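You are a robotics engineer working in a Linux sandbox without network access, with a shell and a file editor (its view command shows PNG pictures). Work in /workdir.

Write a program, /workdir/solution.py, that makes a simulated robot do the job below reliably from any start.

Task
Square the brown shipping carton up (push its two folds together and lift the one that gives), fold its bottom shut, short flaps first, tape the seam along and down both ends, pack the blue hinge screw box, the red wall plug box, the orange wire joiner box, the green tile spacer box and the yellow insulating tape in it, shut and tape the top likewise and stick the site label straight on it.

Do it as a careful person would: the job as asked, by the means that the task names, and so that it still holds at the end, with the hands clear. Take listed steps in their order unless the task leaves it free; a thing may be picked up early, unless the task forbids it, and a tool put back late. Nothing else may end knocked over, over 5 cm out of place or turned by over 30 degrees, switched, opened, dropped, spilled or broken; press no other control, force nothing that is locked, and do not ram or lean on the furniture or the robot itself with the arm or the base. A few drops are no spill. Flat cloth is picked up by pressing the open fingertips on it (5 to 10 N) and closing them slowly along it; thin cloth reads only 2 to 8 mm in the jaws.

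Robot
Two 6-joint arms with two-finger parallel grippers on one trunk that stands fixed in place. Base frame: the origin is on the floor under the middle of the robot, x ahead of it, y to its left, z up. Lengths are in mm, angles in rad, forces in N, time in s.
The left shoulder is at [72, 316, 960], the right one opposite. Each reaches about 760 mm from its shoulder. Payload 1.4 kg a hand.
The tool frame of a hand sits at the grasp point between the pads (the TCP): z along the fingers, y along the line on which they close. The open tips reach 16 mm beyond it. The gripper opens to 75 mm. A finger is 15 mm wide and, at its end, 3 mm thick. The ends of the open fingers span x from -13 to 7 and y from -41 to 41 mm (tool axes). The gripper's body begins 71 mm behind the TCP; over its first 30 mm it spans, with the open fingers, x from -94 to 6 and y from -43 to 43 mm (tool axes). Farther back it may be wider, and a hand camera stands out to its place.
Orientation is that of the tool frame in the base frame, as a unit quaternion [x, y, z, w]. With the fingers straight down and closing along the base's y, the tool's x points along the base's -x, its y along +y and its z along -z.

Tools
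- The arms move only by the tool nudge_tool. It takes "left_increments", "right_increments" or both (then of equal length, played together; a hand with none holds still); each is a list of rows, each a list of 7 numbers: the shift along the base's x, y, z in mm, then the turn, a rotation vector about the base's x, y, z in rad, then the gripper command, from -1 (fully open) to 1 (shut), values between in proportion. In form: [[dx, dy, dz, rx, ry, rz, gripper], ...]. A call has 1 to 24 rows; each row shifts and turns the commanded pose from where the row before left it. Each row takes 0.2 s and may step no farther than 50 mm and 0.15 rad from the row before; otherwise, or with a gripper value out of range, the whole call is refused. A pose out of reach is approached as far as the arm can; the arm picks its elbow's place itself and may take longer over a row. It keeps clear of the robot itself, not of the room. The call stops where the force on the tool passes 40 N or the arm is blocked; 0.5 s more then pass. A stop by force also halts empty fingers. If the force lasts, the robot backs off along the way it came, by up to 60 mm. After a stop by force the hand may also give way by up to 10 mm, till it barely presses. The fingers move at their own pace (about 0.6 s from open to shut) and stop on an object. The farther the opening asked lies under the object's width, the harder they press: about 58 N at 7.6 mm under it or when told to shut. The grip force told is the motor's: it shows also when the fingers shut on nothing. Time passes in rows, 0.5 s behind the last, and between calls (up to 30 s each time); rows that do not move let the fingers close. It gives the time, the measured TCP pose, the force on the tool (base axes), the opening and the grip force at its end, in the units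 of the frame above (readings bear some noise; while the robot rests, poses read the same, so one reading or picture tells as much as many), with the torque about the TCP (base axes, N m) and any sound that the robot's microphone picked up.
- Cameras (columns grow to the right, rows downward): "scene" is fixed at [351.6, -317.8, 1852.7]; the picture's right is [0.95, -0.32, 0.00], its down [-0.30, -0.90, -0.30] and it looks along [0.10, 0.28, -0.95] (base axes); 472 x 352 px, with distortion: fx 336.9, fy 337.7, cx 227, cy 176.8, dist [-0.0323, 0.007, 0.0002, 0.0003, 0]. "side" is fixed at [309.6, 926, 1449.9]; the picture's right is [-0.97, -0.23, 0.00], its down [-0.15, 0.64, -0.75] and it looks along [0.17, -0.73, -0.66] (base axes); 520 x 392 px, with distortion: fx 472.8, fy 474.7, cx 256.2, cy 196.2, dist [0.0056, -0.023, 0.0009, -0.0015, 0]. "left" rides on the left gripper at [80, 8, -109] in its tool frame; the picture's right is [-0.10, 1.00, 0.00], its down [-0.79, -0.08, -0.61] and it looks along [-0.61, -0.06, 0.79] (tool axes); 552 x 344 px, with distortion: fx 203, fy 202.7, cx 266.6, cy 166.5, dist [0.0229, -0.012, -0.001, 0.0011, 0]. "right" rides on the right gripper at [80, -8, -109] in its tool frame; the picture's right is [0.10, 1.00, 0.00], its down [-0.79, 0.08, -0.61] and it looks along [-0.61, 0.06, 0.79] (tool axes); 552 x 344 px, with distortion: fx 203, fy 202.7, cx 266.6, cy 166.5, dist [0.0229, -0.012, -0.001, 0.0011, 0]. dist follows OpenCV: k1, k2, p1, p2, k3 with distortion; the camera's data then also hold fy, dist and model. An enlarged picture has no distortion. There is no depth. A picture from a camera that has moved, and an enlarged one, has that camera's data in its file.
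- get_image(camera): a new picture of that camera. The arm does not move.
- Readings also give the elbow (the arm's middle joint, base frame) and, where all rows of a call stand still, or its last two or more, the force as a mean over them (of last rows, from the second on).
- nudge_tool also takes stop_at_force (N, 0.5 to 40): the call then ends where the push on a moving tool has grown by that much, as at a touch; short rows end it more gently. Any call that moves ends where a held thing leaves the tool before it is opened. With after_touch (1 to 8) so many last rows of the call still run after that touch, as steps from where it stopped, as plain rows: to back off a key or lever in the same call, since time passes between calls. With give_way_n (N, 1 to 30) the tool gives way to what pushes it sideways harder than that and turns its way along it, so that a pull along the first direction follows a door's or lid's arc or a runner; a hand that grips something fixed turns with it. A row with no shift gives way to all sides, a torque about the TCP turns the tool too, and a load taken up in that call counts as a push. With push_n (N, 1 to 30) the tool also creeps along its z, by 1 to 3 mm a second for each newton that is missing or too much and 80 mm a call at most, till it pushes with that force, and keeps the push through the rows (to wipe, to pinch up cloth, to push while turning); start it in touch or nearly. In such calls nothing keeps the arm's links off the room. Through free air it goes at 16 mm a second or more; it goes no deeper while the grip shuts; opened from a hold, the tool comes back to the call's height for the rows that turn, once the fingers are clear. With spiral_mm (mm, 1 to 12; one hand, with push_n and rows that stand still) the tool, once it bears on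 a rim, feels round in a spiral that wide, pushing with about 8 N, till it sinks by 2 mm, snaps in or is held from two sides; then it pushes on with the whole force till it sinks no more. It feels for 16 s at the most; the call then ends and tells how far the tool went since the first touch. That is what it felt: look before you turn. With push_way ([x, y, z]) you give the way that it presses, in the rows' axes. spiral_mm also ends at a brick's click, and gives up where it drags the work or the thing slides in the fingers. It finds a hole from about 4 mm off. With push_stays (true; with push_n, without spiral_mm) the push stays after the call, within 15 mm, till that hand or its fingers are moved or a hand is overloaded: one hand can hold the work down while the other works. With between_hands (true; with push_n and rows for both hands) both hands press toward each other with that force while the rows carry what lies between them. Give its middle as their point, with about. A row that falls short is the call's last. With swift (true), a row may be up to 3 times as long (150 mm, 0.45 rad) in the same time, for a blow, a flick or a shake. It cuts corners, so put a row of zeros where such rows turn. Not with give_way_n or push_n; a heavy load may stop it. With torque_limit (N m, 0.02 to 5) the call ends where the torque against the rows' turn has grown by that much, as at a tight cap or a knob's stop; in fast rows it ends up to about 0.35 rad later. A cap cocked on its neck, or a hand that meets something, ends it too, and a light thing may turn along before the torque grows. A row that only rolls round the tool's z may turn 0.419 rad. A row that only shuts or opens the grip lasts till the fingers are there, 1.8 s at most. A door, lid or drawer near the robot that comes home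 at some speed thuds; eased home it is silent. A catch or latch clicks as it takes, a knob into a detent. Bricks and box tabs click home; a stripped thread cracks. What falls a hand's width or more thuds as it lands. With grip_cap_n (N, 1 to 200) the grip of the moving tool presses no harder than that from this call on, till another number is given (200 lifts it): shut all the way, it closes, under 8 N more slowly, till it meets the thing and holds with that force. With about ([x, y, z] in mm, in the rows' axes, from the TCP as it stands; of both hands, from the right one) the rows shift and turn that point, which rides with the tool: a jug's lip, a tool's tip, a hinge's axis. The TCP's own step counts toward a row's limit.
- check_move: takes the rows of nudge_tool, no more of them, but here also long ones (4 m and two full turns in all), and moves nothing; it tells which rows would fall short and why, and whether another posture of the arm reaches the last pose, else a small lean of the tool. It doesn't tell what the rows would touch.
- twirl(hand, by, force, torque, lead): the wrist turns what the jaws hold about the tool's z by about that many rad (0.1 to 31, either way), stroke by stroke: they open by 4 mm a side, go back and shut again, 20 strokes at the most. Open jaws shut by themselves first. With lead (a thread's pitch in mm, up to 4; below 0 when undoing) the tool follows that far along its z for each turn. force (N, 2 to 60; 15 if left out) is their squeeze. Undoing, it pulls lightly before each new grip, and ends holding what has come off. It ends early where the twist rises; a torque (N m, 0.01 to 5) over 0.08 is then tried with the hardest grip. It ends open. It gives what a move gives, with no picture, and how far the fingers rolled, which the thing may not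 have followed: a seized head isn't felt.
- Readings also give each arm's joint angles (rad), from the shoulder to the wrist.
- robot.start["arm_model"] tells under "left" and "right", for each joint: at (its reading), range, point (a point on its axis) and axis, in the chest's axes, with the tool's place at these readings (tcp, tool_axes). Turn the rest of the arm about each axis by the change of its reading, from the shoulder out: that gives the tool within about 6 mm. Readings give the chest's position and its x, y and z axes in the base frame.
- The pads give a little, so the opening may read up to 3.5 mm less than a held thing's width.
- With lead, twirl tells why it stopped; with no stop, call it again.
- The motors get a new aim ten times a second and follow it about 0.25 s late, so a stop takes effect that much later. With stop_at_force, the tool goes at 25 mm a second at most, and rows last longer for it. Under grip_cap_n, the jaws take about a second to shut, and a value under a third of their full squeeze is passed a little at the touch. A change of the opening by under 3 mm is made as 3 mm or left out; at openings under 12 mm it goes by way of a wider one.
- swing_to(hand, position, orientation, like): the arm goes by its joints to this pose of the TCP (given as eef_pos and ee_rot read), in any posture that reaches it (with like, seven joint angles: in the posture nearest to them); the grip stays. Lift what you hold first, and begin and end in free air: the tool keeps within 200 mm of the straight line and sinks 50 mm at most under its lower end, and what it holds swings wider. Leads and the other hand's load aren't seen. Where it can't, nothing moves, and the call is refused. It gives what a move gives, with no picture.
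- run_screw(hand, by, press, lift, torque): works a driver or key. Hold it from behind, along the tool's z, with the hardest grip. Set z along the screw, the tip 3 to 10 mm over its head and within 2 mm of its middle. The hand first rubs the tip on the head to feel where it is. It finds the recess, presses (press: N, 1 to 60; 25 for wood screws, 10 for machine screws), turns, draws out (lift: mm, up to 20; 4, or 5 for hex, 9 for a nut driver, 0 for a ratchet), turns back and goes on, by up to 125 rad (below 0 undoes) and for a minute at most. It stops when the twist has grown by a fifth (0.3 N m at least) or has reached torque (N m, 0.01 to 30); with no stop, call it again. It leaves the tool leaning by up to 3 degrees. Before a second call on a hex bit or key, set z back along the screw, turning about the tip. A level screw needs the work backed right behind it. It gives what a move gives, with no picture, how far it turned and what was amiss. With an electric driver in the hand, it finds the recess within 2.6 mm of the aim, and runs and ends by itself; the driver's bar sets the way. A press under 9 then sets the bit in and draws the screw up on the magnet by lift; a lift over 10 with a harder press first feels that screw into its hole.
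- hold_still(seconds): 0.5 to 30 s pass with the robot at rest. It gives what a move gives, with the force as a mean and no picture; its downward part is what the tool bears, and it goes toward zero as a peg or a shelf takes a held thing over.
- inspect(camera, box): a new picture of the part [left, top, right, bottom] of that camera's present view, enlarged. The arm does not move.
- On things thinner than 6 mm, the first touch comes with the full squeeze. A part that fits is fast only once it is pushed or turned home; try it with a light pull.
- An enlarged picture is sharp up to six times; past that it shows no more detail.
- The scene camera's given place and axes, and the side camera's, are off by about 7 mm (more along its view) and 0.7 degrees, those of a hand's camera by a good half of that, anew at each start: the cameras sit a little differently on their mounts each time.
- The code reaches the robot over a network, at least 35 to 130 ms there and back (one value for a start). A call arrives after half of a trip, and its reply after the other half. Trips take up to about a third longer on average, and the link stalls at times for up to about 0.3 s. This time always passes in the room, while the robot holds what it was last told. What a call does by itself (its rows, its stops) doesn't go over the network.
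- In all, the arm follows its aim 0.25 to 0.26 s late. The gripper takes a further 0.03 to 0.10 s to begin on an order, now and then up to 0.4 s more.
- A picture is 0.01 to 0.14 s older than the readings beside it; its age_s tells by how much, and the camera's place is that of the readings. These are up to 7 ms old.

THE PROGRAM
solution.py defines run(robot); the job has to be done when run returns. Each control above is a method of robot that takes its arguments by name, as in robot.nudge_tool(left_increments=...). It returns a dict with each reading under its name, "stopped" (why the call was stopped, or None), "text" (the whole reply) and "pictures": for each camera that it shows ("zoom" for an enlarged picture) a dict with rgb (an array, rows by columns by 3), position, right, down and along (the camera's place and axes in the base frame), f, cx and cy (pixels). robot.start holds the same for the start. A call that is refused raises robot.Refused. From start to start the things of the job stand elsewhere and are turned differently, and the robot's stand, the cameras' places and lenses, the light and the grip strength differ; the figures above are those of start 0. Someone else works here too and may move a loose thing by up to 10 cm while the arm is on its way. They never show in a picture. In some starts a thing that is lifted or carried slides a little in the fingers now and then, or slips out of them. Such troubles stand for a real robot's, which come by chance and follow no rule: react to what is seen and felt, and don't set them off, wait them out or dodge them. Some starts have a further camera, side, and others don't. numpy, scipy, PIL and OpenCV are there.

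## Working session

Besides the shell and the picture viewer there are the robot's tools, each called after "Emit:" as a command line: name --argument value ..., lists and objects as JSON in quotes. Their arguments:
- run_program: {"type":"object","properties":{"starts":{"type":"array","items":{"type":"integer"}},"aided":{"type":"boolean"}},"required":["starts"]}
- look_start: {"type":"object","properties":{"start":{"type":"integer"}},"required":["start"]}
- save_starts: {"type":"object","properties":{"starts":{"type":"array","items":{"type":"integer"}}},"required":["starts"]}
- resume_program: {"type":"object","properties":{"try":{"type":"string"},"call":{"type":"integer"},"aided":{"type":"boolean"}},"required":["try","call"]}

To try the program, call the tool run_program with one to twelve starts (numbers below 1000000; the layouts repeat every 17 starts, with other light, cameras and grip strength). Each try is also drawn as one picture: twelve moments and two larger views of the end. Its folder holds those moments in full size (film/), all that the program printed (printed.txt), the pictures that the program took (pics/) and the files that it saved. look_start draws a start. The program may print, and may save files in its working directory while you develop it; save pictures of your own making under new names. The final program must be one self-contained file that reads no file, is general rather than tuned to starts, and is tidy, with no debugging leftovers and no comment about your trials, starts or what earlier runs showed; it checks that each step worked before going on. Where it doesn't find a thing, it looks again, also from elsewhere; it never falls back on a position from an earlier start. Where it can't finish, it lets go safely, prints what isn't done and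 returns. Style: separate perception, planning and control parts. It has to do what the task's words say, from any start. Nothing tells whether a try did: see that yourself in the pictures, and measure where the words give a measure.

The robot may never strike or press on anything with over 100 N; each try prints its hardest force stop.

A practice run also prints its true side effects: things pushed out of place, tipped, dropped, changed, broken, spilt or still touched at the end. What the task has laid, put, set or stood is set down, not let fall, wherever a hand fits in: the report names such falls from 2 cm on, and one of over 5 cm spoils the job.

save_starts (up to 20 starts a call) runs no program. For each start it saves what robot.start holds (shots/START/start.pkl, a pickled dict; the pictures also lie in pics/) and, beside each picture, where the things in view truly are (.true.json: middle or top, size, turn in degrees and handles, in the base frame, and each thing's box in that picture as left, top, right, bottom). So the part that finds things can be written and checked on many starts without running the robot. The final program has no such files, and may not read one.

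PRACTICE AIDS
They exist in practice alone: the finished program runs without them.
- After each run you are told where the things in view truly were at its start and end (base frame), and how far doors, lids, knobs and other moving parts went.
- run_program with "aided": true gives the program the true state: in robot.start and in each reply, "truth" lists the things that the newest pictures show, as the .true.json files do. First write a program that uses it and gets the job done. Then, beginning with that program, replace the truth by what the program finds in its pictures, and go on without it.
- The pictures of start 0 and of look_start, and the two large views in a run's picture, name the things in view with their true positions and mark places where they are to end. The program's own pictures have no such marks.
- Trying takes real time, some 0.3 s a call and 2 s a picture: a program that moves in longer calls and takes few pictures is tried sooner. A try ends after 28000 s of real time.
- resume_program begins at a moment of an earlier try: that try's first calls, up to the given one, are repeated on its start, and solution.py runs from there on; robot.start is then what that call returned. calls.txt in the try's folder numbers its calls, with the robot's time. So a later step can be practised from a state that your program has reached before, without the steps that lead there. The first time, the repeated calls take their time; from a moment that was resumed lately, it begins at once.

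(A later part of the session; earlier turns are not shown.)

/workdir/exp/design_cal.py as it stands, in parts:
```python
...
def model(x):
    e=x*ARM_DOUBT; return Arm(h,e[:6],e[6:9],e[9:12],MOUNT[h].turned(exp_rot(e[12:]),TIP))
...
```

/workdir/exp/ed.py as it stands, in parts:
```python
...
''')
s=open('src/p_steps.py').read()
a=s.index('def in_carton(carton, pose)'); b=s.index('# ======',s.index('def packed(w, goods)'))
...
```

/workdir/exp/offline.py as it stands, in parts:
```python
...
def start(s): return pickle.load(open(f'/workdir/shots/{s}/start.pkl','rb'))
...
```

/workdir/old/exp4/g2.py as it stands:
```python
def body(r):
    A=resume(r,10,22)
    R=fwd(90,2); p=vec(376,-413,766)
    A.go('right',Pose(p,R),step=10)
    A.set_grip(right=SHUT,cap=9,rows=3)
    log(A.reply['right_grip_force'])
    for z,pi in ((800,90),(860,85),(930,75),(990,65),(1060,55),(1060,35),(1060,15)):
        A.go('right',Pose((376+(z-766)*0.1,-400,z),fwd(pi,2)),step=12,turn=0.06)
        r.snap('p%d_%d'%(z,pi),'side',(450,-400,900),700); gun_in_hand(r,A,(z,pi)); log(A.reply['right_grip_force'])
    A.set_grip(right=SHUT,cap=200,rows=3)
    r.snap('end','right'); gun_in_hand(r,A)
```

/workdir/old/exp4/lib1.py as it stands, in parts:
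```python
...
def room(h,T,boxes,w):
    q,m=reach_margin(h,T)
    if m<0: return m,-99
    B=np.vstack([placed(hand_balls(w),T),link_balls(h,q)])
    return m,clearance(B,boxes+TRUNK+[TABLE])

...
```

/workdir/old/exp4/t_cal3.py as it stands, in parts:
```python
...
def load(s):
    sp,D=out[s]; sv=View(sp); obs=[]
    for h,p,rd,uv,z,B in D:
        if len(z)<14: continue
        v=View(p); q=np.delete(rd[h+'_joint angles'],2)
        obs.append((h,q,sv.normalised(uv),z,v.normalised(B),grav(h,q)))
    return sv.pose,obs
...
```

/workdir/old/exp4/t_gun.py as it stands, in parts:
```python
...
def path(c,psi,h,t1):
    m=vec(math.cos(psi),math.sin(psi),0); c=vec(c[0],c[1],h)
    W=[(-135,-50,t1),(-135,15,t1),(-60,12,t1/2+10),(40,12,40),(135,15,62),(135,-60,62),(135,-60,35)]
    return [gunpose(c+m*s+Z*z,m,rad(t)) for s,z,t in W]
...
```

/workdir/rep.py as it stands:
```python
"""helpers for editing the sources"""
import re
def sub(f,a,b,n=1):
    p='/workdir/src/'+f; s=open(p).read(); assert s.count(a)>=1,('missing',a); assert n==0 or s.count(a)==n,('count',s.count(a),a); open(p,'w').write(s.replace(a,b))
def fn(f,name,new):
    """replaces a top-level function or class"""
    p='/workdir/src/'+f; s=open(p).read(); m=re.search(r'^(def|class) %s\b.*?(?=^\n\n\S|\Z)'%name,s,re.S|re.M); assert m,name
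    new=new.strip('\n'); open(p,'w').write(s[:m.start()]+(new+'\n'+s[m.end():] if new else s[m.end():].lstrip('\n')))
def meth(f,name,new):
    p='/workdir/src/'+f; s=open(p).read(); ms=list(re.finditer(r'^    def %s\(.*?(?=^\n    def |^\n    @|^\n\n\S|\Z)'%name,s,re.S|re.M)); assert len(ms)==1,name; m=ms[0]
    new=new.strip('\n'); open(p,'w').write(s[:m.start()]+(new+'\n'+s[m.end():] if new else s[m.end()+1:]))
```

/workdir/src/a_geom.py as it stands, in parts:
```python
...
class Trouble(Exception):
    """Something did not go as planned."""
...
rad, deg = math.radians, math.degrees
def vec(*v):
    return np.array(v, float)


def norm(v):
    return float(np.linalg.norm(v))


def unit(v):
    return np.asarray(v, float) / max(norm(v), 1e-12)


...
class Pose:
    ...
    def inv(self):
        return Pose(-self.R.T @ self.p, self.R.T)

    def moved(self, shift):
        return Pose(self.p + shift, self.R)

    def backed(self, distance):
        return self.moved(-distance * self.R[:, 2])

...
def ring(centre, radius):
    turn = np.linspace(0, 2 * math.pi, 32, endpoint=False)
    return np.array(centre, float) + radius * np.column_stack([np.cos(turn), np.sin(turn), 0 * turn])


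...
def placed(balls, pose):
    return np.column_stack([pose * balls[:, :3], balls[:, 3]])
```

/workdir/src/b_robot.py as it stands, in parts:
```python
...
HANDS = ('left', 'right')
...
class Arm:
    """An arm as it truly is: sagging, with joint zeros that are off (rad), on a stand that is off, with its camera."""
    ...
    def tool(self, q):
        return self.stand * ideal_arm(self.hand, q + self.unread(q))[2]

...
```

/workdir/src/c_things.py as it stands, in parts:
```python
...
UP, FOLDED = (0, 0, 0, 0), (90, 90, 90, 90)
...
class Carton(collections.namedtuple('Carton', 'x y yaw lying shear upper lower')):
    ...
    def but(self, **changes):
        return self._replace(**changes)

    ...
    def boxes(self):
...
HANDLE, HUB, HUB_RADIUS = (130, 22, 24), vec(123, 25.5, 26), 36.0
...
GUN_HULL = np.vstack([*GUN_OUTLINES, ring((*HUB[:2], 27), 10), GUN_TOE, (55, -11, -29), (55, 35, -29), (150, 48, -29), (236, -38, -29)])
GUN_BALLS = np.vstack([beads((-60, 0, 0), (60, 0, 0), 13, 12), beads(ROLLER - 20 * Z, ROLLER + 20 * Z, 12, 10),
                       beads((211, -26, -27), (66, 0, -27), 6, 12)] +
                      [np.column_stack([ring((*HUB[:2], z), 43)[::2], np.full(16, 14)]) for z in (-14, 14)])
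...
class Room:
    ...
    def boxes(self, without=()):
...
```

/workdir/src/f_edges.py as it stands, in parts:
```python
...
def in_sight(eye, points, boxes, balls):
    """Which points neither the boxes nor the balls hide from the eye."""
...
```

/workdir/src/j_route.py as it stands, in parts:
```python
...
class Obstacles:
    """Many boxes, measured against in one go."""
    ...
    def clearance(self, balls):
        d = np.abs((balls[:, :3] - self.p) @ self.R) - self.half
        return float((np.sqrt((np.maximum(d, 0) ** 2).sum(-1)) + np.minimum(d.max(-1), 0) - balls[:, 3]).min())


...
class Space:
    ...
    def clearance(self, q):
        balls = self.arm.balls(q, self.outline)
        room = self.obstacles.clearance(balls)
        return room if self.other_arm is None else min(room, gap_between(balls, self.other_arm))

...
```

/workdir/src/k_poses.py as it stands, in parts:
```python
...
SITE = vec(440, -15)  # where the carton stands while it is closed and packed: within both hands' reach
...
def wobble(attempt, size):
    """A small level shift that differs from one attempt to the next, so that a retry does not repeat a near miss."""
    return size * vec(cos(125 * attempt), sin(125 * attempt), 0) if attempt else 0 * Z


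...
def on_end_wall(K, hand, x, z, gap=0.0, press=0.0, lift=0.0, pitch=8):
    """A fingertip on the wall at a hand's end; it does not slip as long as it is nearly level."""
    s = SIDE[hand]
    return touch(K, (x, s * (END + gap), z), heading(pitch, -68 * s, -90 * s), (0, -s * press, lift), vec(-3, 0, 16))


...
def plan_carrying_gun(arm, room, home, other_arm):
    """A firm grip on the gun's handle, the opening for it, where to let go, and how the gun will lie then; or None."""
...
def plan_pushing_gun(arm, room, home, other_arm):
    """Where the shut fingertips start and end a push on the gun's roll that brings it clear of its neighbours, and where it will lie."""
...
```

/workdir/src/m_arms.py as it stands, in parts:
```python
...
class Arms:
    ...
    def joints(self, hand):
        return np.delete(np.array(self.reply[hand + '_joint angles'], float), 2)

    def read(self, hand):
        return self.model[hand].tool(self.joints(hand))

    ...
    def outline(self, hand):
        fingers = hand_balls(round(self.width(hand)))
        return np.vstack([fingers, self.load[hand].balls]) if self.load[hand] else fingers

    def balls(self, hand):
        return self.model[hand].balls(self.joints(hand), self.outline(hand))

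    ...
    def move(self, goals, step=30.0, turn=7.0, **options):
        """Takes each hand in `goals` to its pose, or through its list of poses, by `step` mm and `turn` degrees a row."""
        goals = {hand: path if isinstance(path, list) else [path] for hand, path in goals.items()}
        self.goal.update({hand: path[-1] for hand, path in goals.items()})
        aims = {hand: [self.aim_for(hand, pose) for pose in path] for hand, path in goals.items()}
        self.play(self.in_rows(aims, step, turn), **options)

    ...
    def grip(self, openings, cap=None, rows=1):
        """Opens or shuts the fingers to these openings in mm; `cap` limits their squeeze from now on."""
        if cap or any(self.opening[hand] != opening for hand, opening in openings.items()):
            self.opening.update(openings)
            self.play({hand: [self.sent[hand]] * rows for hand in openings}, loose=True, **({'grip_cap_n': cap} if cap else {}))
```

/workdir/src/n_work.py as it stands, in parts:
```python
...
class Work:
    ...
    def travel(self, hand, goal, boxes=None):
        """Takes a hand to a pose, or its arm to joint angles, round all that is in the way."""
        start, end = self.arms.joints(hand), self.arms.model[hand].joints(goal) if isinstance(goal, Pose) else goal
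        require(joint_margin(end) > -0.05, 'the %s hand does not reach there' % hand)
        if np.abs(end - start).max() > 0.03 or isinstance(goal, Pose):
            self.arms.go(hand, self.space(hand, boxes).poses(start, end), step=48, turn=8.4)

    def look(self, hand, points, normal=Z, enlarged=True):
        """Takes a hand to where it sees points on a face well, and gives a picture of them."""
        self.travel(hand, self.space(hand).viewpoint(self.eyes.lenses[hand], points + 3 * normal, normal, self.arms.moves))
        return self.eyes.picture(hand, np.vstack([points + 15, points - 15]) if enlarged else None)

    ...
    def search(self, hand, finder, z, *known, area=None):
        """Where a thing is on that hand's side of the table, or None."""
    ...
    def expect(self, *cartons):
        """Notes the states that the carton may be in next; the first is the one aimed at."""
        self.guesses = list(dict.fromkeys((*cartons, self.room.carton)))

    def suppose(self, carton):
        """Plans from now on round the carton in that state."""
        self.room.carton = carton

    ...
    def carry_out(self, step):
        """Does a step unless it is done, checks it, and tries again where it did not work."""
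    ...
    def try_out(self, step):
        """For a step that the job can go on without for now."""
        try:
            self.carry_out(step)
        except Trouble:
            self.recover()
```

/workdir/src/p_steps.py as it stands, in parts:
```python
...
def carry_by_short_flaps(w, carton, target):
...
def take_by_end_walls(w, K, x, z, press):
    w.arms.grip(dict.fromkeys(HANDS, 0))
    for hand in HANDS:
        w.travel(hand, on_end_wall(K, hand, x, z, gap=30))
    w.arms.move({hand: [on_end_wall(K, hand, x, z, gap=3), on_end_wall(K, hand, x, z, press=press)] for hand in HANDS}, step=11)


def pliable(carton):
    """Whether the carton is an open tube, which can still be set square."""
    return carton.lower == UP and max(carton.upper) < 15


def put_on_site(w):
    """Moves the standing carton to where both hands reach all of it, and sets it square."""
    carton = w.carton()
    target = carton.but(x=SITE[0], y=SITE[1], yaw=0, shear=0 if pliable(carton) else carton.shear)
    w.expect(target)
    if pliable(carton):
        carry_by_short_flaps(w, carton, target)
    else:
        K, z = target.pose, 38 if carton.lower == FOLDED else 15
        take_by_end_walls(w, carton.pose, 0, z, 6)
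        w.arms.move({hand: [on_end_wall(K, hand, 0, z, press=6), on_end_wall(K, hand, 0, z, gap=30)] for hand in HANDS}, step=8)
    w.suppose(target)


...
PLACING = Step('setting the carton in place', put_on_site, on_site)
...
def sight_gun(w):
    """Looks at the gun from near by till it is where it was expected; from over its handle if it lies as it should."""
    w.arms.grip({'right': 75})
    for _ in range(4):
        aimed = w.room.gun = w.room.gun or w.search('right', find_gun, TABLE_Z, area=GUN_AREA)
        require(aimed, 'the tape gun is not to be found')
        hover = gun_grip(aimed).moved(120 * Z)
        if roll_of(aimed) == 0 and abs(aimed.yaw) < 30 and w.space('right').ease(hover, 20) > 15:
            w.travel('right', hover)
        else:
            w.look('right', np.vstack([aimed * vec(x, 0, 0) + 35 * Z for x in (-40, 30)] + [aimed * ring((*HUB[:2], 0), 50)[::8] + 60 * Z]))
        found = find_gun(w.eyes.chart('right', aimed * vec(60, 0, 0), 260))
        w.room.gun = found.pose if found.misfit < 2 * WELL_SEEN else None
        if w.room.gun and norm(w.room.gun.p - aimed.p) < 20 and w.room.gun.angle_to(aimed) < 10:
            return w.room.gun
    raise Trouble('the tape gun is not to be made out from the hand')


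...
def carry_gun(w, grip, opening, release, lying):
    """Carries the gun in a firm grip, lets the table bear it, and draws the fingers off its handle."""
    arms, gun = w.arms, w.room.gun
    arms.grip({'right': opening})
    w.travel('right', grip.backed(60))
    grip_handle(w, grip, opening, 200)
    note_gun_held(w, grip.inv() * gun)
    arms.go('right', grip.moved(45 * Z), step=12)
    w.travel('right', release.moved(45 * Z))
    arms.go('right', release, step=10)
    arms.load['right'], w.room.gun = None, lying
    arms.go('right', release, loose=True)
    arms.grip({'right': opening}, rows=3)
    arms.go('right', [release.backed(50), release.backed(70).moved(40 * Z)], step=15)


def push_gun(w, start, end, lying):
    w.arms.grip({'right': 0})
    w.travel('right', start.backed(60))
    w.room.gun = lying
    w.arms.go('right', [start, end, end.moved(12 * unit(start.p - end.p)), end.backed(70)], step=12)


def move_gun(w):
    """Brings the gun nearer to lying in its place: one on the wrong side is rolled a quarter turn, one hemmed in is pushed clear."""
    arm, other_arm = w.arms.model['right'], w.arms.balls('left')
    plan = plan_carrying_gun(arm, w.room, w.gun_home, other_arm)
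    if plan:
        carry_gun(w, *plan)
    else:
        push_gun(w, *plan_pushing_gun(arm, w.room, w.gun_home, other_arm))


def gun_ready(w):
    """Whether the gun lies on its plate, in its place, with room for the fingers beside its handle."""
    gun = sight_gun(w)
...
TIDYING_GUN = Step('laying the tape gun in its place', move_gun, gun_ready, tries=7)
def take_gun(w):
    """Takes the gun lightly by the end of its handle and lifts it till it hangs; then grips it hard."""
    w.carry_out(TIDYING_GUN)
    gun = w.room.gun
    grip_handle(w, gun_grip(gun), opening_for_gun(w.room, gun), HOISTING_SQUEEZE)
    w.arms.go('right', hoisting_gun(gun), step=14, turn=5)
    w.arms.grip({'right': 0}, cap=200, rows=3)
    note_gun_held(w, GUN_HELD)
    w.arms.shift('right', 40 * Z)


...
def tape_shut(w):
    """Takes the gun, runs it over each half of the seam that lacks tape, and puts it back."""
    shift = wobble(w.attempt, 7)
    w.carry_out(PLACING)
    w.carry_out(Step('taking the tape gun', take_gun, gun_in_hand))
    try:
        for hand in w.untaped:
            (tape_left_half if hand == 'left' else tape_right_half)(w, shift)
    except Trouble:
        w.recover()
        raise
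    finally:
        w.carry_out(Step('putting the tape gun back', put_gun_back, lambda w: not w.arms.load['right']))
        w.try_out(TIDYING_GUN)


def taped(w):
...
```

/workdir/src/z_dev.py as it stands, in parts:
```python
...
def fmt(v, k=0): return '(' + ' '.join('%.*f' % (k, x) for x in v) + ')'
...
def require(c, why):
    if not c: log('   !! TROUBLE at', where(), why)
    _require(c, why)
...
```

View /workdir/v/a.png

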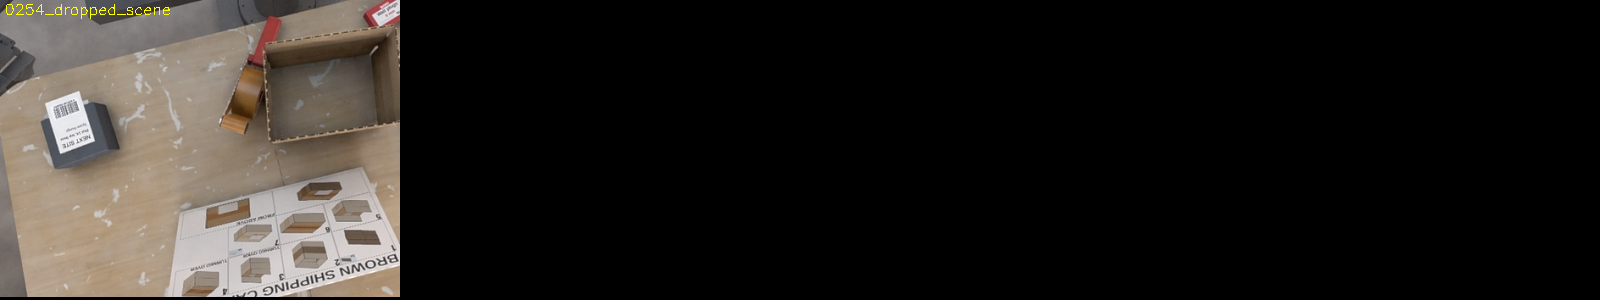

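```bash
cd /workdir; cat exp/t16.py | head -30; cat > /tmp/d.py <<'EOF'
exec(open('/workdir/exp/offline.py').read())
for run in sorted(glob.glob('/workdir/runs/0[67]*')):
    if not os.path.exists(run+'/hist.pkl'): continue
    H=pickle.load(open(run+'/hist.pkl','rb')); t0=None; out=[]; dist=0; last=None
    for n,name,at,kw,r in H:
        if name!='nudge_tool': continue
        p=np.array(r['right_eef_pos'])
        if at.startswith('take_gun') and kw.get('grip_cap_n')==200 and r['right_grip_width']>16: t0=r['time_s']; dist=0
        elif t0 and 'right_increments' in kw:
            rows=np.array(kw['right_increments']); m=re.search(r'in row (\d+)',r['text']); dist+=np.linalg.norm(rows[:int(m.group(1)) if m else 99,:3],axis=1).sum()
            if r['right_grip_width']<12: out.append('SLIP %s %.0fs %.0fmm'%(at,r['time_s']-t0,dist)); t0=None
            elif kw.get('grip_cap_n',99)<20: out.append('%.0f/%.1f'%(r['time_s']-t0,dist/1000)); t0=None
    if out: print(run[14:],*out)
EOF
python3 /tmp/d.py
```

```text
exec(open('/workdir/exp/offline.py').read())
for run in sorted(glob.glob('/workdir/runs/%s*'%sys.argv[1])):
    H=pickle.load(open(run+'/hist.pkl','rb')); o=[]; last=None
    for n,name,at,kw,r in H:
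        g=[t for t in r.get('truth',[]) if t['name']=='red tape gun']
        if name!='nudge_tool': continue
        if 'left the tool' in (r['stopped'] or '') and 'right' in r['stopped']: o.append('LOST#%d(%s)'%(n,at)); last=None
        if not g or not 16<r['right_grip_width']<27: continue
        g=g[0]; tool=Arm('right').tool(np.delete(np.array(r['right_joint angles'],float),2))
        p=tool.inv()*g['handles'][0]; a=tool.R.T@unit(np.subtract(g['centre'],g['handles'][0]))
        v=vec(p[0],p[2]-p[0]*a[2]/a[0],deg(math.atan2(a[2],a[0])))
        if 'grip_gun' in at: o.append('\n  '); last=None
        if last is None or np.abs(v-last).max()>3.5:
            if not re.search('put_gun_back:(9|1)',at): o.append('%s%s'%(at.replace('tape_','').replace('_half','').replace('_gun',''),fmt(v))); last=v
    print(run.split('_')[-1],*o)
063_start0 89/3.3
064_start0 114/3.9
067_start0 85/3.0
068_start0 84/3.0
069_start1 86/3.2 18/0.8 84/3.1
069_start2 87/3.1 89/2.6
069_start3 52/1.5 87/3.2
069_start6 85/3.1
072_start10 89/3.2
072_start3 92/3.3
072_start5 91/3.1
074_start11 8/0.3 8/0.3 8/0.3
074_start12 10/0.6 10/0.6 10/0.6 10/0.6
074_start13 9/0.3
074_start14 8/0.3 8/0.3 8/0.3 8/0.3
074_start16 9/0.4 9/0.4 9/0.4
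074_start2 8/0.2
074_start3 9/0.4 9/0.4 9/0.4 9/0.4
074_start5 8/0.3 9/0.3
074_start6 8/0.3 8/0.3 8/0.3 8/0.3
074_start8 9/0.3 9/0.3 10/0.3 9/0.3
074_start9 9/0.4 9/0.4 9/0.4
075_start12 13/0.9 14/0.9 13/0.9 14/0.9 14/0.9
075_start13 13/0.4 12/0.5 12/0.5 13/0.5 12/0.5
075_start15 14/0.6 13/0.6 13/0.6 13/0.6 13/0.6
075_start16 13/0.7 13/0.7 13/0.7 14/0.7 13/0.7
075_start3 14/0.6
075_start5 13/0.4 13/0.4 12/0.4 14/0.4 12/0.4
075_start8 14/0.5 14/0.5 14/0.6 14/0.6 14/0.6
076_start10 101/4.4 51/2.2 51/2.2 51/2.2
076_start11 105/4.5 53/2.3 53/2.3 53/2.3
076_start13 106/4.4 54/2.2 54/2.2 54/2.2
076_start14 102/4.4 52/2.3 51/2.2 53/2.3
076_start15 103/4.5 52/2.3 52/2.3 52/2.3
076_start16 106/4.6 54/2.5 54/2.4 SLIP carton:4 3s 206mm
076_start4 106/4.7 105/4.6 54/2.5
076_start5 SLIP tape_left_half:18 94s 3839mm
076_start7 107/4.5 55/2.3 55/2.3 55/2.3
076_start8 108/4.5 55/2.4 55/2.3 56/2.4
076_start9 103/4.5 SLIP tape_right_half:12 32s 1335mm
077_start5 SLIP push_gun:1 44s 2217mm
077_start7 71/2.5 SLIP push_gun:1 29s 1282mm
```

```bash
cd /workdir; cat > /tmp/d.py <<'EOF'
exec(open('/workdir/exp/offline.py').read())
for run,n1 in (('076_start16',583),('076_start5',326),('076_start9',408),('076_start4',262)):
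    H=pickle.load(open('/workdir/runs/'+run+'/hist.pkl','rb')); print(run)
    for n,name,at,kw,r in [h for h in H if h[0]<=n1 and h[1]=='nudge_tool' and 'right_increments' in h[3]][-5:]:
        g=[t for t in r.get('truth',[]) if t['name']=='red tape gun']; s=''
        if g:
            g=g[0]; tool=Arm('right').tool(np.delete(np.array(r['right_joint angles'],float),2))
            p=tool.inv()*g['handles'][0]; a=tool.R.T@unit(np.subtract(g['centre'],g['handles'][0])); s=fmt(p)+' %.0f'%deg(math.atan2(a[2],a[0]))
        rows=np.array(kw['right_increments'])
        print(' ',n,at,'t%.1f'%r['time_s'],len(rows),'w%.1f f%.0f'%(r['right_grip_width'],r['right_grip_force']),s,'g',rows[-1,6],kw.get('grip_cap_n'),(r['stopped'] or '')[:22])
    print('   steps',fmt(np.linalg.norm(rows[:,:3],axis=1)),fmt(np.linalg.norm(rows[:,3:6],axis=1)*57.3))
EOF
python3 /tmp/d.py
```

```text
076_start16
  575 take_gun:5 t759.9 24 w22.0 f11 (12 -2 20) 62 g 1.0 None 
  577 take_gun:5 t762.4 9 w22.0 f12 (25 -5 4) 19 g 1.0 None 
  579 take_gun:6 t763.6 3 w21.9 f56 (25 -6 4) 19 g 1.0 200 
  581 take_gun:8 t764.7 2 w21.9 f56 (25 -5 5) 19 g 1.0 None 
  583 carton:4 t766.3 6 w0.0 f41 (361 225 -95) 82 g 1.0 None stopped in row 5 (righ
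   steps (26 33 32 31 30 30) (2 1 1 1 1 1)
076_start5
  316 tape_left_half:13 t445.9 6 w21.8 f51 (22 7 7) 22 g 1.0 None 
  318 tape_left_half:14 t448.2 8 w21.8 f51 (19 7 6) 23 g 1.0 None 
  320 tape_left_half:15 t450.5 8 w21.8 f51 (18 8 6) 22 g 1.0 None 
  322 tape_left_half:16 t454.0 14 w21.8 f51 (17 -0 7) 22 g 1.0 None 
  326 tape_left_half:18 t459.5 8 w0.0 f0  g 1.0 None stopped in row 8 (righ
   steps (29 23 23 22 22 21 21 20) (4 4 4 4 5 5 5 5)
076_start9
  395 measure_gun:2 t524.4 13 w21.7 f54 (18 -5 13) 22 g 1.0 None 
  402 tape_right_half:9 t539.9 16 w21.7 f54 (25 -8 17) 21 g 1.0 None 
  404 tape_right_half:10 t542.6 10 w21.7 f54 (23 -5 16) 21 g 1.0 None 
  406 tape_right_half:11 t545.9 13 w21.7 f55 (24 -3 15) 20 g 1.0 None 
  408 tape_right_half:12 t549.8 13 w0.0 f42  g 1.0 None stopped in row 13 (rig
   steps (9 9 9 9 11 11 11 11 11 11 11 11 11) (2 2 2 2 1 1 1 1 1 1 1 1 1)
076_start4
  250 fold_long_flaps:34 t349.1 11 w0.0 f16  g 1.0 None 
  254 carton:4 t357.3 15 w0.0 f17  g 1.0 None 
  257 sight_gun:2 t360.0 1 w75.2 f0  g -1.0 None 
  259 sight_gun:6 t363.1 11 w75.2 f0 (-21 -11 127) -179 g -1.0 None 
  262 grip_gun:2 t365.5 1 w43.6 f0 (-20 -11 126) -179 g -0.17333 None 
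   steps (0) (0)
```

```bash
cd /workdir; sed -n '/def viewpoint/,$p' src/j_route.py; sed -n '/^def find_gun_by_hub/,/^def find_label\|^def find_feeder/p' src/e_find.py | head -60; cat src/h_eyes.py | sed -n 6,70p
```

```text
    def viewpoint(self, lens, points, normal, seed):
        """A tool pose from which the hand's camera has points on a face in plain sight, squarely and near."""
        rng, centre, found = np.random.default_rng(seed), points.mean(0), []
        for _ in range(4000):
            axes, way = heading(rng.uniform(15, 110), rng.uniform(-90, 90)), unit(normal + 0.5 * Z + 0.5 * rng.normal(size=3))
            distance = rng.uniform(220, 480)
            pose = Pose(centre + distance * way - axes @ self.arm.mount.p, axes)
            view = lens.seen_from(pose * self.arm.mount)
            if view.inside(view.project(points), 15).all() and self.arm.margin([pose]) > 0.15:
                found.append((np.dot(way, normal) / math.sqrt(distance), len(found), pose))
        for _, _, pose in sorted(found, reverse=True):
            hidden = np.vstack([placed(self.outline[self.outline[:, 2] > -100], pose), self.other_arm])
            if self.clearance(self.arm.joints(pose)) > 30 and in_sight(pose * self.arm.mount.p, points, self.boxes, hidden).all():
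                return pose
        raise Trouble('the %s hand has no place to look from' % self.arm.hand)
def find_gun_by_hub(chart):
    """The gun that lies on its plate, by its red handle and its red hub, which may glare."""
    low, high, saturation = GUN_RED
    fits = []
    for share in (1, 0.7, 0.4):
        for handle, hub in itertools.permutations(chart.patches(chart.coloured(low, high, share * saturation), 1500, close=1.5)[:6], 2):
            way = np.subtract(cv2.minAreaRect(hub)[0], cv2.minAreaRect(handle)[0])
            if 0.7 < norm(way) / norm(HUB[:2]) < 1.6:
                pairs = [(corners(HANDLE), handle), (ring(HUB, HUB_RADIUS), hub)]
                fits.append(chart.fit(pairs, Pose(GUN_Z * Z), [deg(math.atan2(way[1], way[0])) - 11]))
    return best_of(fits)


def handles_and_rolls(chart):
    """Pairs of a red and a brown patch that lie as near each other as the gun's handle and its roll."""
    handles, rolls = chart.patches(chart.coloured(*GUN_RED), 1500, close=1.5), chart.patches(chart.coloured(*TAPE_BROWN), 3500, close=7)
    return [(handle, roll) for handle in handles[:4] for roll in rolls[:4] if cdist(along_outline(handle), along_outline(roll)).min() < 45]


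def find_fallen_gun(chart):
    """The gun on any of its four sides, by its handle and its roll."""
    def fit(handle, roll, rest):
        way = along_outline(roll).mean(0) - along_outline(handle).mean(0)
        toward = deg(math.atan2(way[1], way[0]))
        start = level_pose(*handle.mean(0), 0, toward + wrap(long_way(handle) - toward, 180))
        for _ in range(3):
            start = start.moved(np.append(along_outline(handle).mean(0) - chart.shadow((start * rest).p), 0))
        return chart.fit_partly(zip(GUN_OUTLINES, (handle, roll)), lambda x: start * level_pose(x[0], x[1], 0, x[2]) * rest)

    return best_of(fit(*pair, resting_gun(roll)) for pair in handles_and_rolls(chart) for roll in (-90, 0, 90, 180))


def find_gun(chart):
    found = find_gun_by_hub(chart)
    return found if found.misfit < WELL_SEEN else best_of([found, find_fallen_gun(chart)])


def find_held_gun(chart, expected):
    """The gun seen edge on; it can have slid and turned only in the plane between the fingers."""
    return best_of(chart.fit_partly(zip(GUN_OUTLINES, pair), lambda x: expected * Pose((x[0], 0, x[1]), rot(Y, x[2])))
                   for pair in handles_and_rolls(chart))


def find_label(chart):
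class Eyes:
    """Takes pictures and finds the things in them. `body` tells where the arms are."""

    def __init__(self, robot, body):
        self.robot, self.body = robot, body
        self.lenses = {camera: View(robot.start['pictures'][camera]) for camera in ('scene', *HANDS)}
        self.scene = self.lenses['scene'].pose

    def place(self, camera):
        return self.scene if camera == 'scene' else self.body.read(camera) * self.body.model[camera].mount

    def picture(self, camera, points=None):
        """A camera's whole picture, or the part of it that holds the points, enlarged."""
        pose = self.place(camera)
        if points is None:
            return View(self.robot.get_image(camera=camera)['pictures'][camera], pose)
        box = self.lenses[camera].seen_from(pose).window(points)
        return View(self.robot.inspect(camera=camera, box=box)['pictures']['zoom'], pose)

    def survey(self):
        """The scene camera's picture, then enlarged parts of it that cover the work."""
        tiles = [corners((340, 430, 0)) + (x, y, TABLE_Z) for x in (350, 650) for y in (400, -400, 0)]
        return [self.picture('scene', points) for points in [None] + tiles]

    def chart(self, camera, centre, reach, z=TABLE_Z):
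        """A new chart of the surroundings of a point."""
        around = corners((2 * reach, 2 * reach, 0)) + (*centre[:2], z)
        view = self.picture(camera, around if camera == 'scene' else None)
        return Chart([view], around[0, :2], around[-1, :2], z, step=1.0)

    def hidden(self):
        """Balls round what of the robot may hide a thing from the scene camera."""
        return np.vstack([self.body.balls(hand) for hand in HANDS])

    def carton(self, guesses):
        """The carton in the likeliest of the states that it may be in; it is sought farther afield if none fits well."""
        hidden = self.hidden()

        def views(cartons, margin):
            points = np.vstack([box.corners() for carton in cartons for box in carton.boxes()])
            return [self.picture('scene', np.vstack([points + margin, points - margin]))]

        close = views(guesses, 25)
        fits = [fit_carton(close, guess, hidden) for guess in guesses]
        carton, score = max(fits, key=lambda fit: fit[1] + 0.1 * (fit is fits[0] and fit[0].lying))
        if score < 1:
            elsewhere = search_carton(views(guesses, 110), guesses, hidden)
            carton, score = max((carton, score), fit_carton(views([elsewhere], 25), elsewhere, hidden, 10), key=lambda fit: fit[1])
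        require(score > 0.8, 'the carton is not to be made out')
        return carton

    def held_gun(self):
        """The tape gun in the frame of the hand that shows it."""
        tool = self.body.read('right')
        middle = tool * GUN_HELD * GUN_MASS_CENTRE
        pose, misfit = find_held_gun(self.chart('scene', middle, 190, middle[2]), tool * GUN_HELD)
        require(misfit < WELL_SEEN, 'the tape gun does not show in the hand')
        return tool.inv() * pose
```

```bash
cd /workdir; cat > /tmp/e.py <<'EOF'
from rep import *
sub('j_route.py',"""        for _, _, pose in sorted(found, reverse=True):
            hidden = np.vstack([placed(self.outline[self.outline[:, 2] > -100], pose), self.other_arm])
            if self.clearance(self.arm.joints(pose)) > 30 and in_sight(pose * self.arm.mount.p, points, self.boxes, hidden).all():
                return pose
        raise Trouble('the %s hand has no place to look from' % self.arm.hand)
""","""        best, most = None, 0.4
        for _, _, pose in sorted(found, reverse=True):
            if most < 1 and self.clearance(self.arm.joints(pose)) > 30:
                hidden = np.vstack([placed(self.outline[self.outline[:, 2] > -100], pose), self.other_arm])
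                share = in_sight(pose * self.arm.mount.p, points, self.boxes, hidden).mean()
                best, most = (pose, share) if share > most else (best, most)
        require(best, 'the %s hand has no place to look from' % self.arm.hand)
        return best
""")
sub('j_route.py',"has points on a face in plain sight, squarely and near.","has the most of the points on a face in plain sight, squarely and near.")
sub('p_steps.py',"""            w.look('right', np.vstack([aimed * vec(x, 0, 0) + 35 * Z for x in (-40, 30)] + [aimed * ring((*HUB[:2], 0), 50)[::8] + 60 * Z]))
""","""            hull = aimed * GUN_HULL
            w.look('right', hull[::7] * (1, 1, 0) + (hull[:, 2].max() + 10) * Z, enlarged=False)
""")
fn('p_steps.py','put_on_site','''
def put_on_site(w, site=SITE):
    """Moves the standing carton to where both hands reach all of it, and sets it square."""
    carton = w.carton()
    target = carton.but(x=site[0], y=site[1], yaw=0, shear=0 if pliable(carton) else carton.shear)
    w.expect(target)
    if pliable(carton):
        carry_by_short_flaps(w, carton, target)
    else:
        K, z = target.pose, 38 if carton.lower == FOLDED else 15
        take_by_end_walls(w, carton.pose, 0, z, 6)
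        w.arms.move({hand: [on_end_wall(K, hand, 0, z, press=6), on_end_wall(K, hand, 0, z, gap=30)] for hand in HANDS}, step=8)
    w.suppose(target)
''')
fn('p_steps.py','move_gun','''
def move_gun(w):
    """Brings the gun nearer to lying in its place: one on the wrong side is rolled a quarter turn, one hemmed in is got clear."""
    carton, arm = w.carton(), w.arms.model['right']
    plan = plan_carrying_gun(arm, w.room, w.gun_home, w.arms.balls('left'))
    if plan:
        carry_gun(w, *plan)
    elif carton.y < SITE[1] + 100 and Obstacles(carton.boxes()).clearance(placed(GUN_BALLS, w.room.gun)) < 40:
        put_on_site(w, SITE + (0, 130))
    else:
        push_gun(w, *plan_pushing_gun(arm, w.room, w.gun_home, w.arms.balls('left')))
''')
sub('p_steps.py',"    w.travel('right', grip.backed(60))\n    grip_handle","    w.travel('right', grip.backed(45))\n    grip_handle")
sub('p_steps.py',"w.travel('right', start.backed(60))","w.travel('right', start.backed(45))")
sub('p_steps.py',"end.backed(70)], step=12)","end.backed(45)], step=12)")
sub('p_steps.py',"[release.backed(50), release.backed(70).moved(40 * Z)]","[release.backed(45), release.backed(45).moved(40 * Z)]")
sub('p_steps.py',"""    w.carry_out(TIDYING_GUN)
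    gun = w.room.gun
""","""    w.carry_out(PLACING)
    w.carry_out(TIDYING_GUN)
    require(norm(SITE - w.room.carton[:2]) < 40, 'the carton is off its place')
    gun = w.room.gun
""")
sub('p_steps.py',"""    shift = wobble(w.attempt, 7)
    w.carry_out(PLACING)
""","""    shift = wobble(w.attempt, 7)
""")
sub('p_steps.py',"        w.try_out(TIDYING_GUN)\n","        w.try_out(TIDYING_GUN)\n        w.try_out(PLACING)\n")
EOF
python3 /tmp/e.py; sed -n 5,135p src/p_steps.py
```

```text
# ======================================================================================
UNKNOWN_ROOM = [Box(Pose((500, 0, 780)), (700, 1400, 90)), Box(Pose((810, 0, 900)), (400, 1400, 400))]


def find_flat_carton(views):
    carton, score = fit_carton(views, guess_flat_carton(Chart(views, (170, -450), (750, 400), TABLE_Z + 13)), spread=10)
    require(score > 0.6, 'the flat carton is not to be found')
    return carton


def look_round(w):
    """Surveys the table from above, then from both hands, and calibrates the arms and cameras on what they share."""
    arms, eyes, room = w.arms, w.eyes, w.room
    arms.grip(dict.fromkeys(HANDS, 75))
    for hand in HANDS:
        w.travel(hand, PARKED, UNKNOWN_ROOM)
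    survey = eyes.survey()
    marks, pictures, mounts, shots = Marks(survey, find_flat_carton(survey)), {}, {}, {}
    for hand in HANDS:
        pictures[hand] = []
        for q in CALIBRATION_JOINTS:
            w.travel(hand, vec(*q), UNKNOWN_ROOM)
            pictures[hand].append((eyes.picture(hand), arms.joints(hand)))
        w.travel(hand, PARKED, UNKNOWN_ROOM)
        mounts[hand] = find_mount(hand, [view for view, _ in pictures[hand]])
        shots[hand] = [shot for shot in itertools.starmap(marks.shot, pictures[hand]) if shot]
        require(shots[hand], 'the %s hand camera shows nothing to calibrate on' % hand)
    eyes.scene, arms.model, _ = calibrate(eyes.scene, mounts, shots)
    survey = [view.seen_from(eyes.scene) for view in survey]
    known = {hand: [survey] + [[view.seen_from(arms.model[hand].tool(q) * arms.model[hand].mount)] for view, q in pictures[hand]]
             for hand in HANDS}
    room.carton, w.carton_seen_at = find_flat_carton(survey), arms.moves
    room.board = find_board(Chart(survey, (400, -600), (1100, 500), TABLE_Z, step=2.5)).pose
    room.gun = w.search('right', find_gun, TABLE_Z, *known['right'])
    room.feeder = w.search('right', find_label, LABEL_Z, *known['right'])
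    for goods in GOODS:
        pose = w.search('left', functools.partial(find_goods, goods=goods), TABLE_Z, *known['left'])
        room.goods.update({goods: pose} if pose else {})


def things_found(w):
    return w.room.carton and w.room.gun and w.room.feeder


# ======================================================================================
# CONTROL: squaring the carton up and turning it
# ======================================================================================
def slide_flat_carton(w):
    arms, carton = w.arms, w.carton()
    target = flat_site(w.room, w.arms.model)
    arms.grip(dict.fromkeys(HANDS, 0))
    for hand in HANDS:
        w.travel(hand, on_flat_carton(carton, hand, 25))
    w.expect(target)
    arms.move({hand: on_flat_carton(carton, hand, 0, -7 * Z).touch_first() for hand in HANDS}, step=10)
    drag = {hand: target.ground.R.T @ unit(on_flat_carton(target, hand, 0).p - on_flat_carton(carton, hand, 0).p) for hand in HANDS}
    arms.move({hand: on_flat_carton(target, hand, 0, 3.5 * drag[hand] - 7 * Z) for hand in HANDS}, step=10)
    arms.move({hand: [on_flat_carton(target, hand, 0, -3 * Z), on_flat_carton(target, hand, 30)] for hand in HANDS}, step=12)
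    w.suppose(target)


def flat_carton_placed(w):
    return w.carton().shear != FLAT or flat_site(w.room, w.arms.model) == w.room.carton


def pin_lower_layer(w, carton):
    """Slips the left fingertips in between the two layers of flaps and presses the lower one on the table."""
    arms, ground = w.arms, carton.ground.inv()
    for rise in (5.0, 6.5, 3.8, 8.0):
        arms.go('left', [wedge(carton, -148, 12), wedge(carton, -148, 0, -2.5 * Z)], step=5)
        table = (ground * arms.tip('left'))[2]
        entry = wedge(carton, -148, table + rise)
        arms.go('left', entry)
        arms.settle('left', entry, 0.7)
        arms.shift('left', 26 * carton.ground.R[:, 0], step=4)
        x = (ground * arms.tip('left'))[0]
        arms.go('left', wedge(carton, x, table + CARD, vec(1, 0, -8)), step=5)
        x, _, z = ground * arms.tip('left')
        if x > -131 and 0 < z - table < 7:
            return
        arms.go('left', [wedge(carton, x, z + 1), wedge(carton, -150, z + 1)], step=10)
    raise Trouble('the fingertips do not get in between the layers of the flat carton')


def square_up(w):
    """Holds the lower layer, pushes the right fold toward the left one and lifts it, well past square, so that it stays."""
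    arms, carton = w.arms, w.carton()
    start = carton.shear - FLAT
    arms.grip(dict.fromkeys(HANDS, 0))
    w.expect(*(carton.but(shear=shear) for shear in (0, -25, -50)))
    if start < 10:
        w.travel('right', at_right_fold(carton, -220, 35))
        w.travel('left', wedge(carton, -150, 25))
        arms.go('right', at_right_fold(carton, -220, 13, -6 * Z), step=6)
        pin_lower_layer(w, carton)
        arms.go('right', [at_right_fold(carton, y, z) for y, z in ((-220, 40), (-301, 40), (-301, 10))])
        arms.go('right', [at_right_fold(carton, -300, 0, -Z), at_right_fold(carton, -290, 1, 3 * Y)], step=5)
    else:
        w.travel('left', wedge(carton, -118, 22))
        arms.go('left', wedge(carton, -118, CARD, vec(1, 0, -8)), step=6)
        w.travel('right', raising_wall(carton, start).moved(-25 * Y))
    angles = [angle for angle in (8, 15, 25, 40, 55, 70, 90, 105, 120, 130, 140) if angle > start]
    arms.go('right', [raising_wall(carton, angle, vec(0, 2, 1) if angle < 100 else Y) for angle in angles], step=12)
    arms.wait(4)
    arms.go('right', [raising_wall(carton, angle) for angle in (125, 110, 90, 75)], step=15)
    arms.move({'right': raising_wall(carton, 75).moved(vec(0, -40, 30)), 'left': [wedge(carton, -122, 14), wedge(carton, -150, 45)]})
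    w.suppose(carton.but(shear=0))


def squared(w):
    return not w.carton().lying or abs(w.carton().shear) < 15


def stand_up(w):
    """Lifts the lying carton by its topmost flap, so that it comes to stand with its open end up."""
    arms, carton = w.arms, w.carton()
    K, standing = carton.pose, carton.but(x=SITE[0], y=SITE[1], yaw=0, lying=False)
    arms.grip({'left': 44})
    w.travel('left', before_top_flap(K))
    w.expect(standing)
    arms.go('left', astride_top_flap(K), step=15)
    arms.grip({'left': 18}, cap=25)
    arms.opening['left'] = 0
    arms.go('left', [on_top_flap(K, 25)] * 4, step=5)
    require(1 < arms.width('left') < 12, 'the topmost flap is not between the fingers')
    arms.go('left', tipping_up(carton), step=14, turn=4.5)
    w.suppose(standing)
    arms.grip({'left': 30})
    arms.go('left', arms.goal['left'].backed(60).turned(rot(Y, -8), arms.goal['left'].p))
```

```bash
cd /workdir; sed -n '/^def swing_over/,/^def long_flaps_folded/p; /^# CONTROL: packing/,$p' src/p_steps.py
```

```text
def swing_over(w):
    """Lifts the carton by two points near one side, so that it swings over, and lays it down with its open end near."""
    carton = w.carton()
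    K, x, z = carton.pose, -58, -11
    lying = Carton(min(485, w.room.board.p[0] - 120) if w.room.board else 485, SITE[1], 0, True, -carton.shear, UP, FOLDED)
    take_by_end_walls(w, K, x, z, 5)
    w.expect(lying)
    start, end = K * vec(x, 0, z), vec(lying.x + z, lying.y, TABLE_Z + FLANK - x)
    top = TABLE_Z + math.hypot(FLANK - x, carton.depth + z) + 12
    way = (((start[0] + 10, start[1], (start[2] + top) / 2, carton.yaw), 0.6), ((start[0] + 40, start[1], top, carton.yaw), 0.6),
           ((end[0] - 25, end[1], top, 0), 0.6), ((*end, 0), -0.5))
    for place, lift in way:
        w.arms.move({hand: on_end_wall(level_pose(*place), hand, 0, 0, press=5, lift=lift) for hand in HANDS}, step=10)
    w.arms.move({hand: on_end_wall(level_pose(*end, 0), hand, 0, 0, gap=35) for hand in HANDS}, step=12)
    w.suppose(lying)


def swung_over(w):
    return w.carton().lower == FOLDED


# ======================================================================================
# CONTROL: folding the flaps
# ======================================================================================
SHORT_FLAP_REST, LONG_FLAP_REST = 58, 52  # where the flaps spring back to


def fold_short_flap(w, hand):
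    """Folds a short flap past level, so that it springs back only part of the way."""
    arms, carton, other = w.arms, w.carton(), OTHER[hand]
    K, flap = carton.pose, END_FLAP[hand]
    start = max(0, carton.upper[flap])
    arms.grip(dict.fromkeys(HANDS, 0))
    w.travel(hand, on_short_flap(K, hand, start, 25))
    w.travel(other, stopping(K, other, 25))
    w.expect(carton.with_flaps({flap: SHORT_FLAP_REST}), carton.with_flaps({flap: 30}))
    way = [folding_short_flap(K, hand, angle) for angle in (start, 6, 13, 25, 35, 45, 58, 70, 85, 100, 112) if angle >= start]
    arms.move({h: [poses[h] for poses in way] for h in HANDS}, step=10)
    arms.move({hand: [on_short_flap(K, hand, angle, gap) for angle, gap in ((100, 8), (85, 8), (70, 10), (55, 25))],
               other: stopping(K, other, 25)}, step=20)
    w.suppose(w.guesses[0])


def short_flap_folded(w, hand):
    return w.carton().upper[END_FLAP[hand]] > 48


def fold_long_flaps(w):
    """The right hand keeps the short flaps down while the left one folds the far flap on to them; then the near flap."""
    arms, carton = w.arms, w.carton()
    K, shut = carton.pose, carton.but(upper=(LONG_FLAP_REST, LONG_FLAP_REST, 84, 84))
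    start = max(0, carton.upper[FAR])
    if start < 40:
        arms.grip({'left': 34, 'right': 0})
        w.travel('right', bridging(K, 55))
        w.travel('left', on_far_flap_end(K, start).moved(50 * K.R[:, 1]))
        w.expect(shut, shut.with_flaps({NEAR: 0}), shut.with_flaps({NEAR: 0, FAR: 25}))
        arms.move({'right': bridging(K, 2, 6), 'left': on_far_flap_end(K, start)}, step=14)
        arms.grip({'left': 0}, cap=25, rows=5)
        require(arms.width('left') > 0.8, 'the far flap is not between the fingers')
        arms.go('left', [on_far_flap_end(K, angle, True) for angle in (3, 10, 18, 26, 34, 38) if angle > start], step=12, turn=4.5)
        arms.go('right', [bridging(K, 50).moved(-10 * Y), bridging(K, 60).moved(-110 * Y)])
        arms.go('left', [on_far_flap_end(K, angle, True) for angle in (48, 58, 66)], step=12, turn=4.5)
        w.suppose(shut.with_flaps({NEAR: carton.upper[NEAR], FAR: 66}))
        w.travel('right', on_far_flap(K, 66, 25))
        arms.go('right', on_far_flap(K, 66, press=6), step=8)
        arms.opening['left'] = 16
        arms.go('left', [on_far_flap_end(K, 66)] * 3, loose=True)
        arms.go('left', on_far_flap_end(K, 66).backed(65), step=15, loose=True)
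    else:
        arms.grip({'right': 0})
        w.travel('right', on_far_flap(K, start, 25))
        w.expect(shut)
        arms.go('right', on_far_flap(K, start, press=3), step=8)
    arms.go('right', [on_far_flap(K, 78, press=6), on_far_flap(K, 90, press=14)], step=10)
    w.suppose(shut.with_flaps({NEAR: carton.upper[NEAR], FAR: 90}))
    start = max(0, carton.upper[NEAR])
    arms.grip({'left': 0})
    w.travel('left', on_near_flap(K, start, 22))
    arms.go('left', on_near_flap(K, start), step=8)
    arms.go('left', [on_near_flap(K, angle, press=5 + angle / 20) for angle in np.linspace(start, 90, 13)[1:]], step=15)
    arms.move({'left': [on_near_flap(K, 90), on_near_flap(K, 70, 8), on_near_flap(K, 50, 25)],
               'right': [on_far_flap(K, 90), on_far_flap(K, 70, 8), on_far_flap(K, 50, 25)]}, step=15)
    w.suppose(shut)


def long_flaps_folded(w):
# CONTROL: packing
# ======================================================================================
def note_goods(w, chart, misfit=WELL_SEEN):
    """Notes those of the things yet to be packed that the chart shows on the table, and gives them."""
    sightings = {goods: find_goods(chart, goods) for goods in GOODS if goods not in w.room.packed}
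    seen = {goods: found.pose for goods, found in sightings.items() if found.misfit < misfit and not w.room.carton.covers(found.pose.p)}
    w.room.goods.update(seen)
    return seen


def search_goods(w, goods):
    """Looks for a thing all over the left side of the table; True if it is found."""
    w.room.goods.pop(goods, None)
    return any(goods in note_goods(w, Chart(views, *AREA['left'], TABLE_Z), 2 * WELL_SEEN) for views in w.sweep('left'))


def approach_goods(w, goods):
    """Brings the open hand over a thing and looks at it from there, till it is where it was expected; gives the plan."""
    w.arms.grip({'left': 75})
    for _ in range(4):
        require(goods in w.room.goods or search_goods(w, goods), 'the %s is not to be found' % goods.name)
        aimed, plan = w.room.goods[goods], plan_packing(w.arms.model['left'], w.room, goods)
        w.travel('left', plan.pick.backed(HOVER))
        chart = w.eyes.chart('left', aimed.p, 220)
        note_goods(w, chart)
        pose, misfit = find_goods(chart, goods)
        if pose and norm(pose.p - aimed.p) < 10 and (goods.round or abs(wrap(pose.yaw - aimed.yaw, 180)) < 10):
            return plan._replace(pick=plan.pick.moved((pose.p - aimed.p) * (misfit < WELL_SEEN)))
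        if misfit < 2 * WELL_SEEN:
            w.room.goods[goods] = pose
        else:
            del w.room.goods[goods]
    raise Trouble('the %s is not to be made out from the hand' % goods.name)


def pick_up(w, goods, plan):
    arms, (_, width, height) = w.arms, goods.size
    arms.go('left', plan.pick.backed(35), step=15)
    arms.go_on('left', [plan.pick], step=12)
    require(norm(arms.read('left').p - plan.pick.p) < 10, 'the fingers do not get round the %s' % goods.name)
    arms.grip({'left': 0}, cap=14, rows=5)
    require(height - 6 < arms.width('left') < width + 7, 'the %s is not between the fingers' % goods.name)
    held = plan.grip.inv()
    arms.load['left'] = Load(held, placed(goods_balls(goods), held), held.p, 1.0, goods)
    del w.room.goods[goods]
    arms.go('left', [plan.pick.moved(8 * Z), plan.pick.backed(50).moved(8 * Z)], step=15)


def set_down(w, goods, places):
    arms, room = w.arms, w.room
    opened = Space(arms.model['left'], hand_balls(goods.size[1] + SPARE), room.boxes())
    pose, _, place = setting_down(opened, goods, arms.load['left'].pose.inv(), places)
    inside = room.carton.covers(place.p)
    way = w.space('left').way_up(pose.moved(2 * Z), 190 if inside else 70)
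    w.travel('left', way[-1])
    arms.go('left', way[:4:-1], step=16)
    arms.go_on('left', way[4::-1], step=12)
    if arms.read('left').p[2] > pose.p[2] + 15:
        arms.go('left', way[3:], step=20)
        raise Trouble('the %s does not go down into its place' % goods.name)
    arms.load['left'] = None
    if inside:
        room.packed[goods] = room.carton.pose.inv() * place
    else:
        room.goods[goods] = place
    arms.grip({'left': arms.width('left') + SPARE + 2}, rows=2)
    arms.go('left', way[1:], step=20, loose=True)


def pack(w, goods):
    carton = w.carton()
    if w.arms.load['left']:
        return set_down(w, goods, [(carton.pose * slot).moved(wobble(w.attempt, 6)) for slot in slots(goods)])
    plan = approach_goods(w, goods)
    pick_up(w, goods, plan)
    set_down(w, goods, plan.places)


def packed(w, goods):
    """Whether the thing shows inside the carton or, having been left there, nowhere else."""
    room = w.room
    if w.arms.load['left'] or goods in room.goods:
        return False
    carton, left_at = w.carton(), room.packed.pop(goods, None)
    spots = left_at * (corners((30, 20, 0)) + goods.size[2] / 2 * Z) if left_at else corners((110, 170, 0))
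    if shows_goods(w.see('left', carton.pose * spots), carton, goods) or left_at and not search_goods(w, goods):
        room.packed[goods] = left_at or slots(goods)[0]
    return goods in room.packed


# ======================================================================================
# CONTROL: the label
# ======================================================================================
def sight_label(w):
    """Looks at the label on its feeder from the hand; if it is not there, at that whole side of the table."""
    for _ in range(3):
        aimed = w.room.feeder
        view = w.look('right', aimed * lattice(170, 130), enlarged=False)
        found = find_label(Chart([view], aimed.p[:2] - 200, aimed.p[:2] + 200, LABEL_Z, step=1.0))
        if found.misfit < WELL_SEEN:
            w.room.feeder = found.pose
            return found.pose
        w.room.feeder = w.search('right', find_label, LABEL_Z) or aimed
    raise Trouble('the label is not on its feeder')


def stick_label(w):
    """Peels the label off by its free end, lays it on the carton and presses it on."""
    arms, place = w.arms, label_place(w.carton().pose)
    feeder = sight_label(w)
    pitch, azimuth = label_approach(w.space('right', w.room.boxes(without=('feeder', 'carton'))), feeder, place)
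    arms.grip({'left': 0, 'right': 30})
    before = on_label_end(feeder, LABEL_GRIP, 0, azimuth, pitch, 35)
    w.travel('right', before)
    arms.settle('right', before)
    arms.shift('right', 35 * before.R[:, 2], step=10)
    arms.grip({'right': 0}, cap=20, rows=4)
    arms.go('right', on_label_end(feeder, LABEL_GRIP, 110, azimuth, pitch), step=8)
    arms.load['right'] = Load(Pose(), vec(0, 0, 50, 65)[None], TIP, 0.0)
    over = on_label_end(place, LABEL_GRIP + 15, 90, azimuth, pitch)
    w.travel('right', over)
    arms.settle('right', over)
    offset = arms.goal['right'].p - over.p
    arms.load['right'] = None
    arms.go('right', [on_label_end(place, LABEL_GRIP + x, z, azimuth, pitch).moved(offset) for x, z in ((15, 55), (7, 38), (2, 20), (0, 9))], step=8)

    def dab(*spots):
        arms.go('left', [on_label(place, x, y, z, press) for x, y in spots for z, press in ((20, 0), (2, 6), (2, 6), (20, 0))], step=15)

    w.travel('left', on_label(place, 45, 0, 40))
    dab((45, 0), (25, 0))
    arms.go('left', [on_label(place, 5, 0, 20), on_label(place, 5, 0, 2, 10)], step=15)
    arms.grip({'right': 14}, rows=3)
    arms.go('right', [on_label_end(place, x, z, azimuth, pitch) for x, z in ((-55, 14), (-100, 14), (-120, 40))], step=6, loose=True)
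    arms.go('left', on_label(place, 5, 0, 20))
    dab((-12, 0), (-30, 0), (-48, 0))
    arms.go('left', on_label(place, -48, 0, 60))


def labelled(w):
    carton = w.carton()
    top = carton.pose * (lattice(2 * FLANK, 2 * END) + TOP * Z)
    found = find_label(Chart([w.see('left', top)], top.min(0)[:2] - 10, top.max(0)[:2] + 10, top[0, 2], step=1.0))
    if found.misfit > 2 * WELL_SEEN:
        return False
    require(abs(wrap(found.pose.yaw - label_place(carton.pose).yaw, 180)) < 10, 'the label is stuck on askew')
    return True
```

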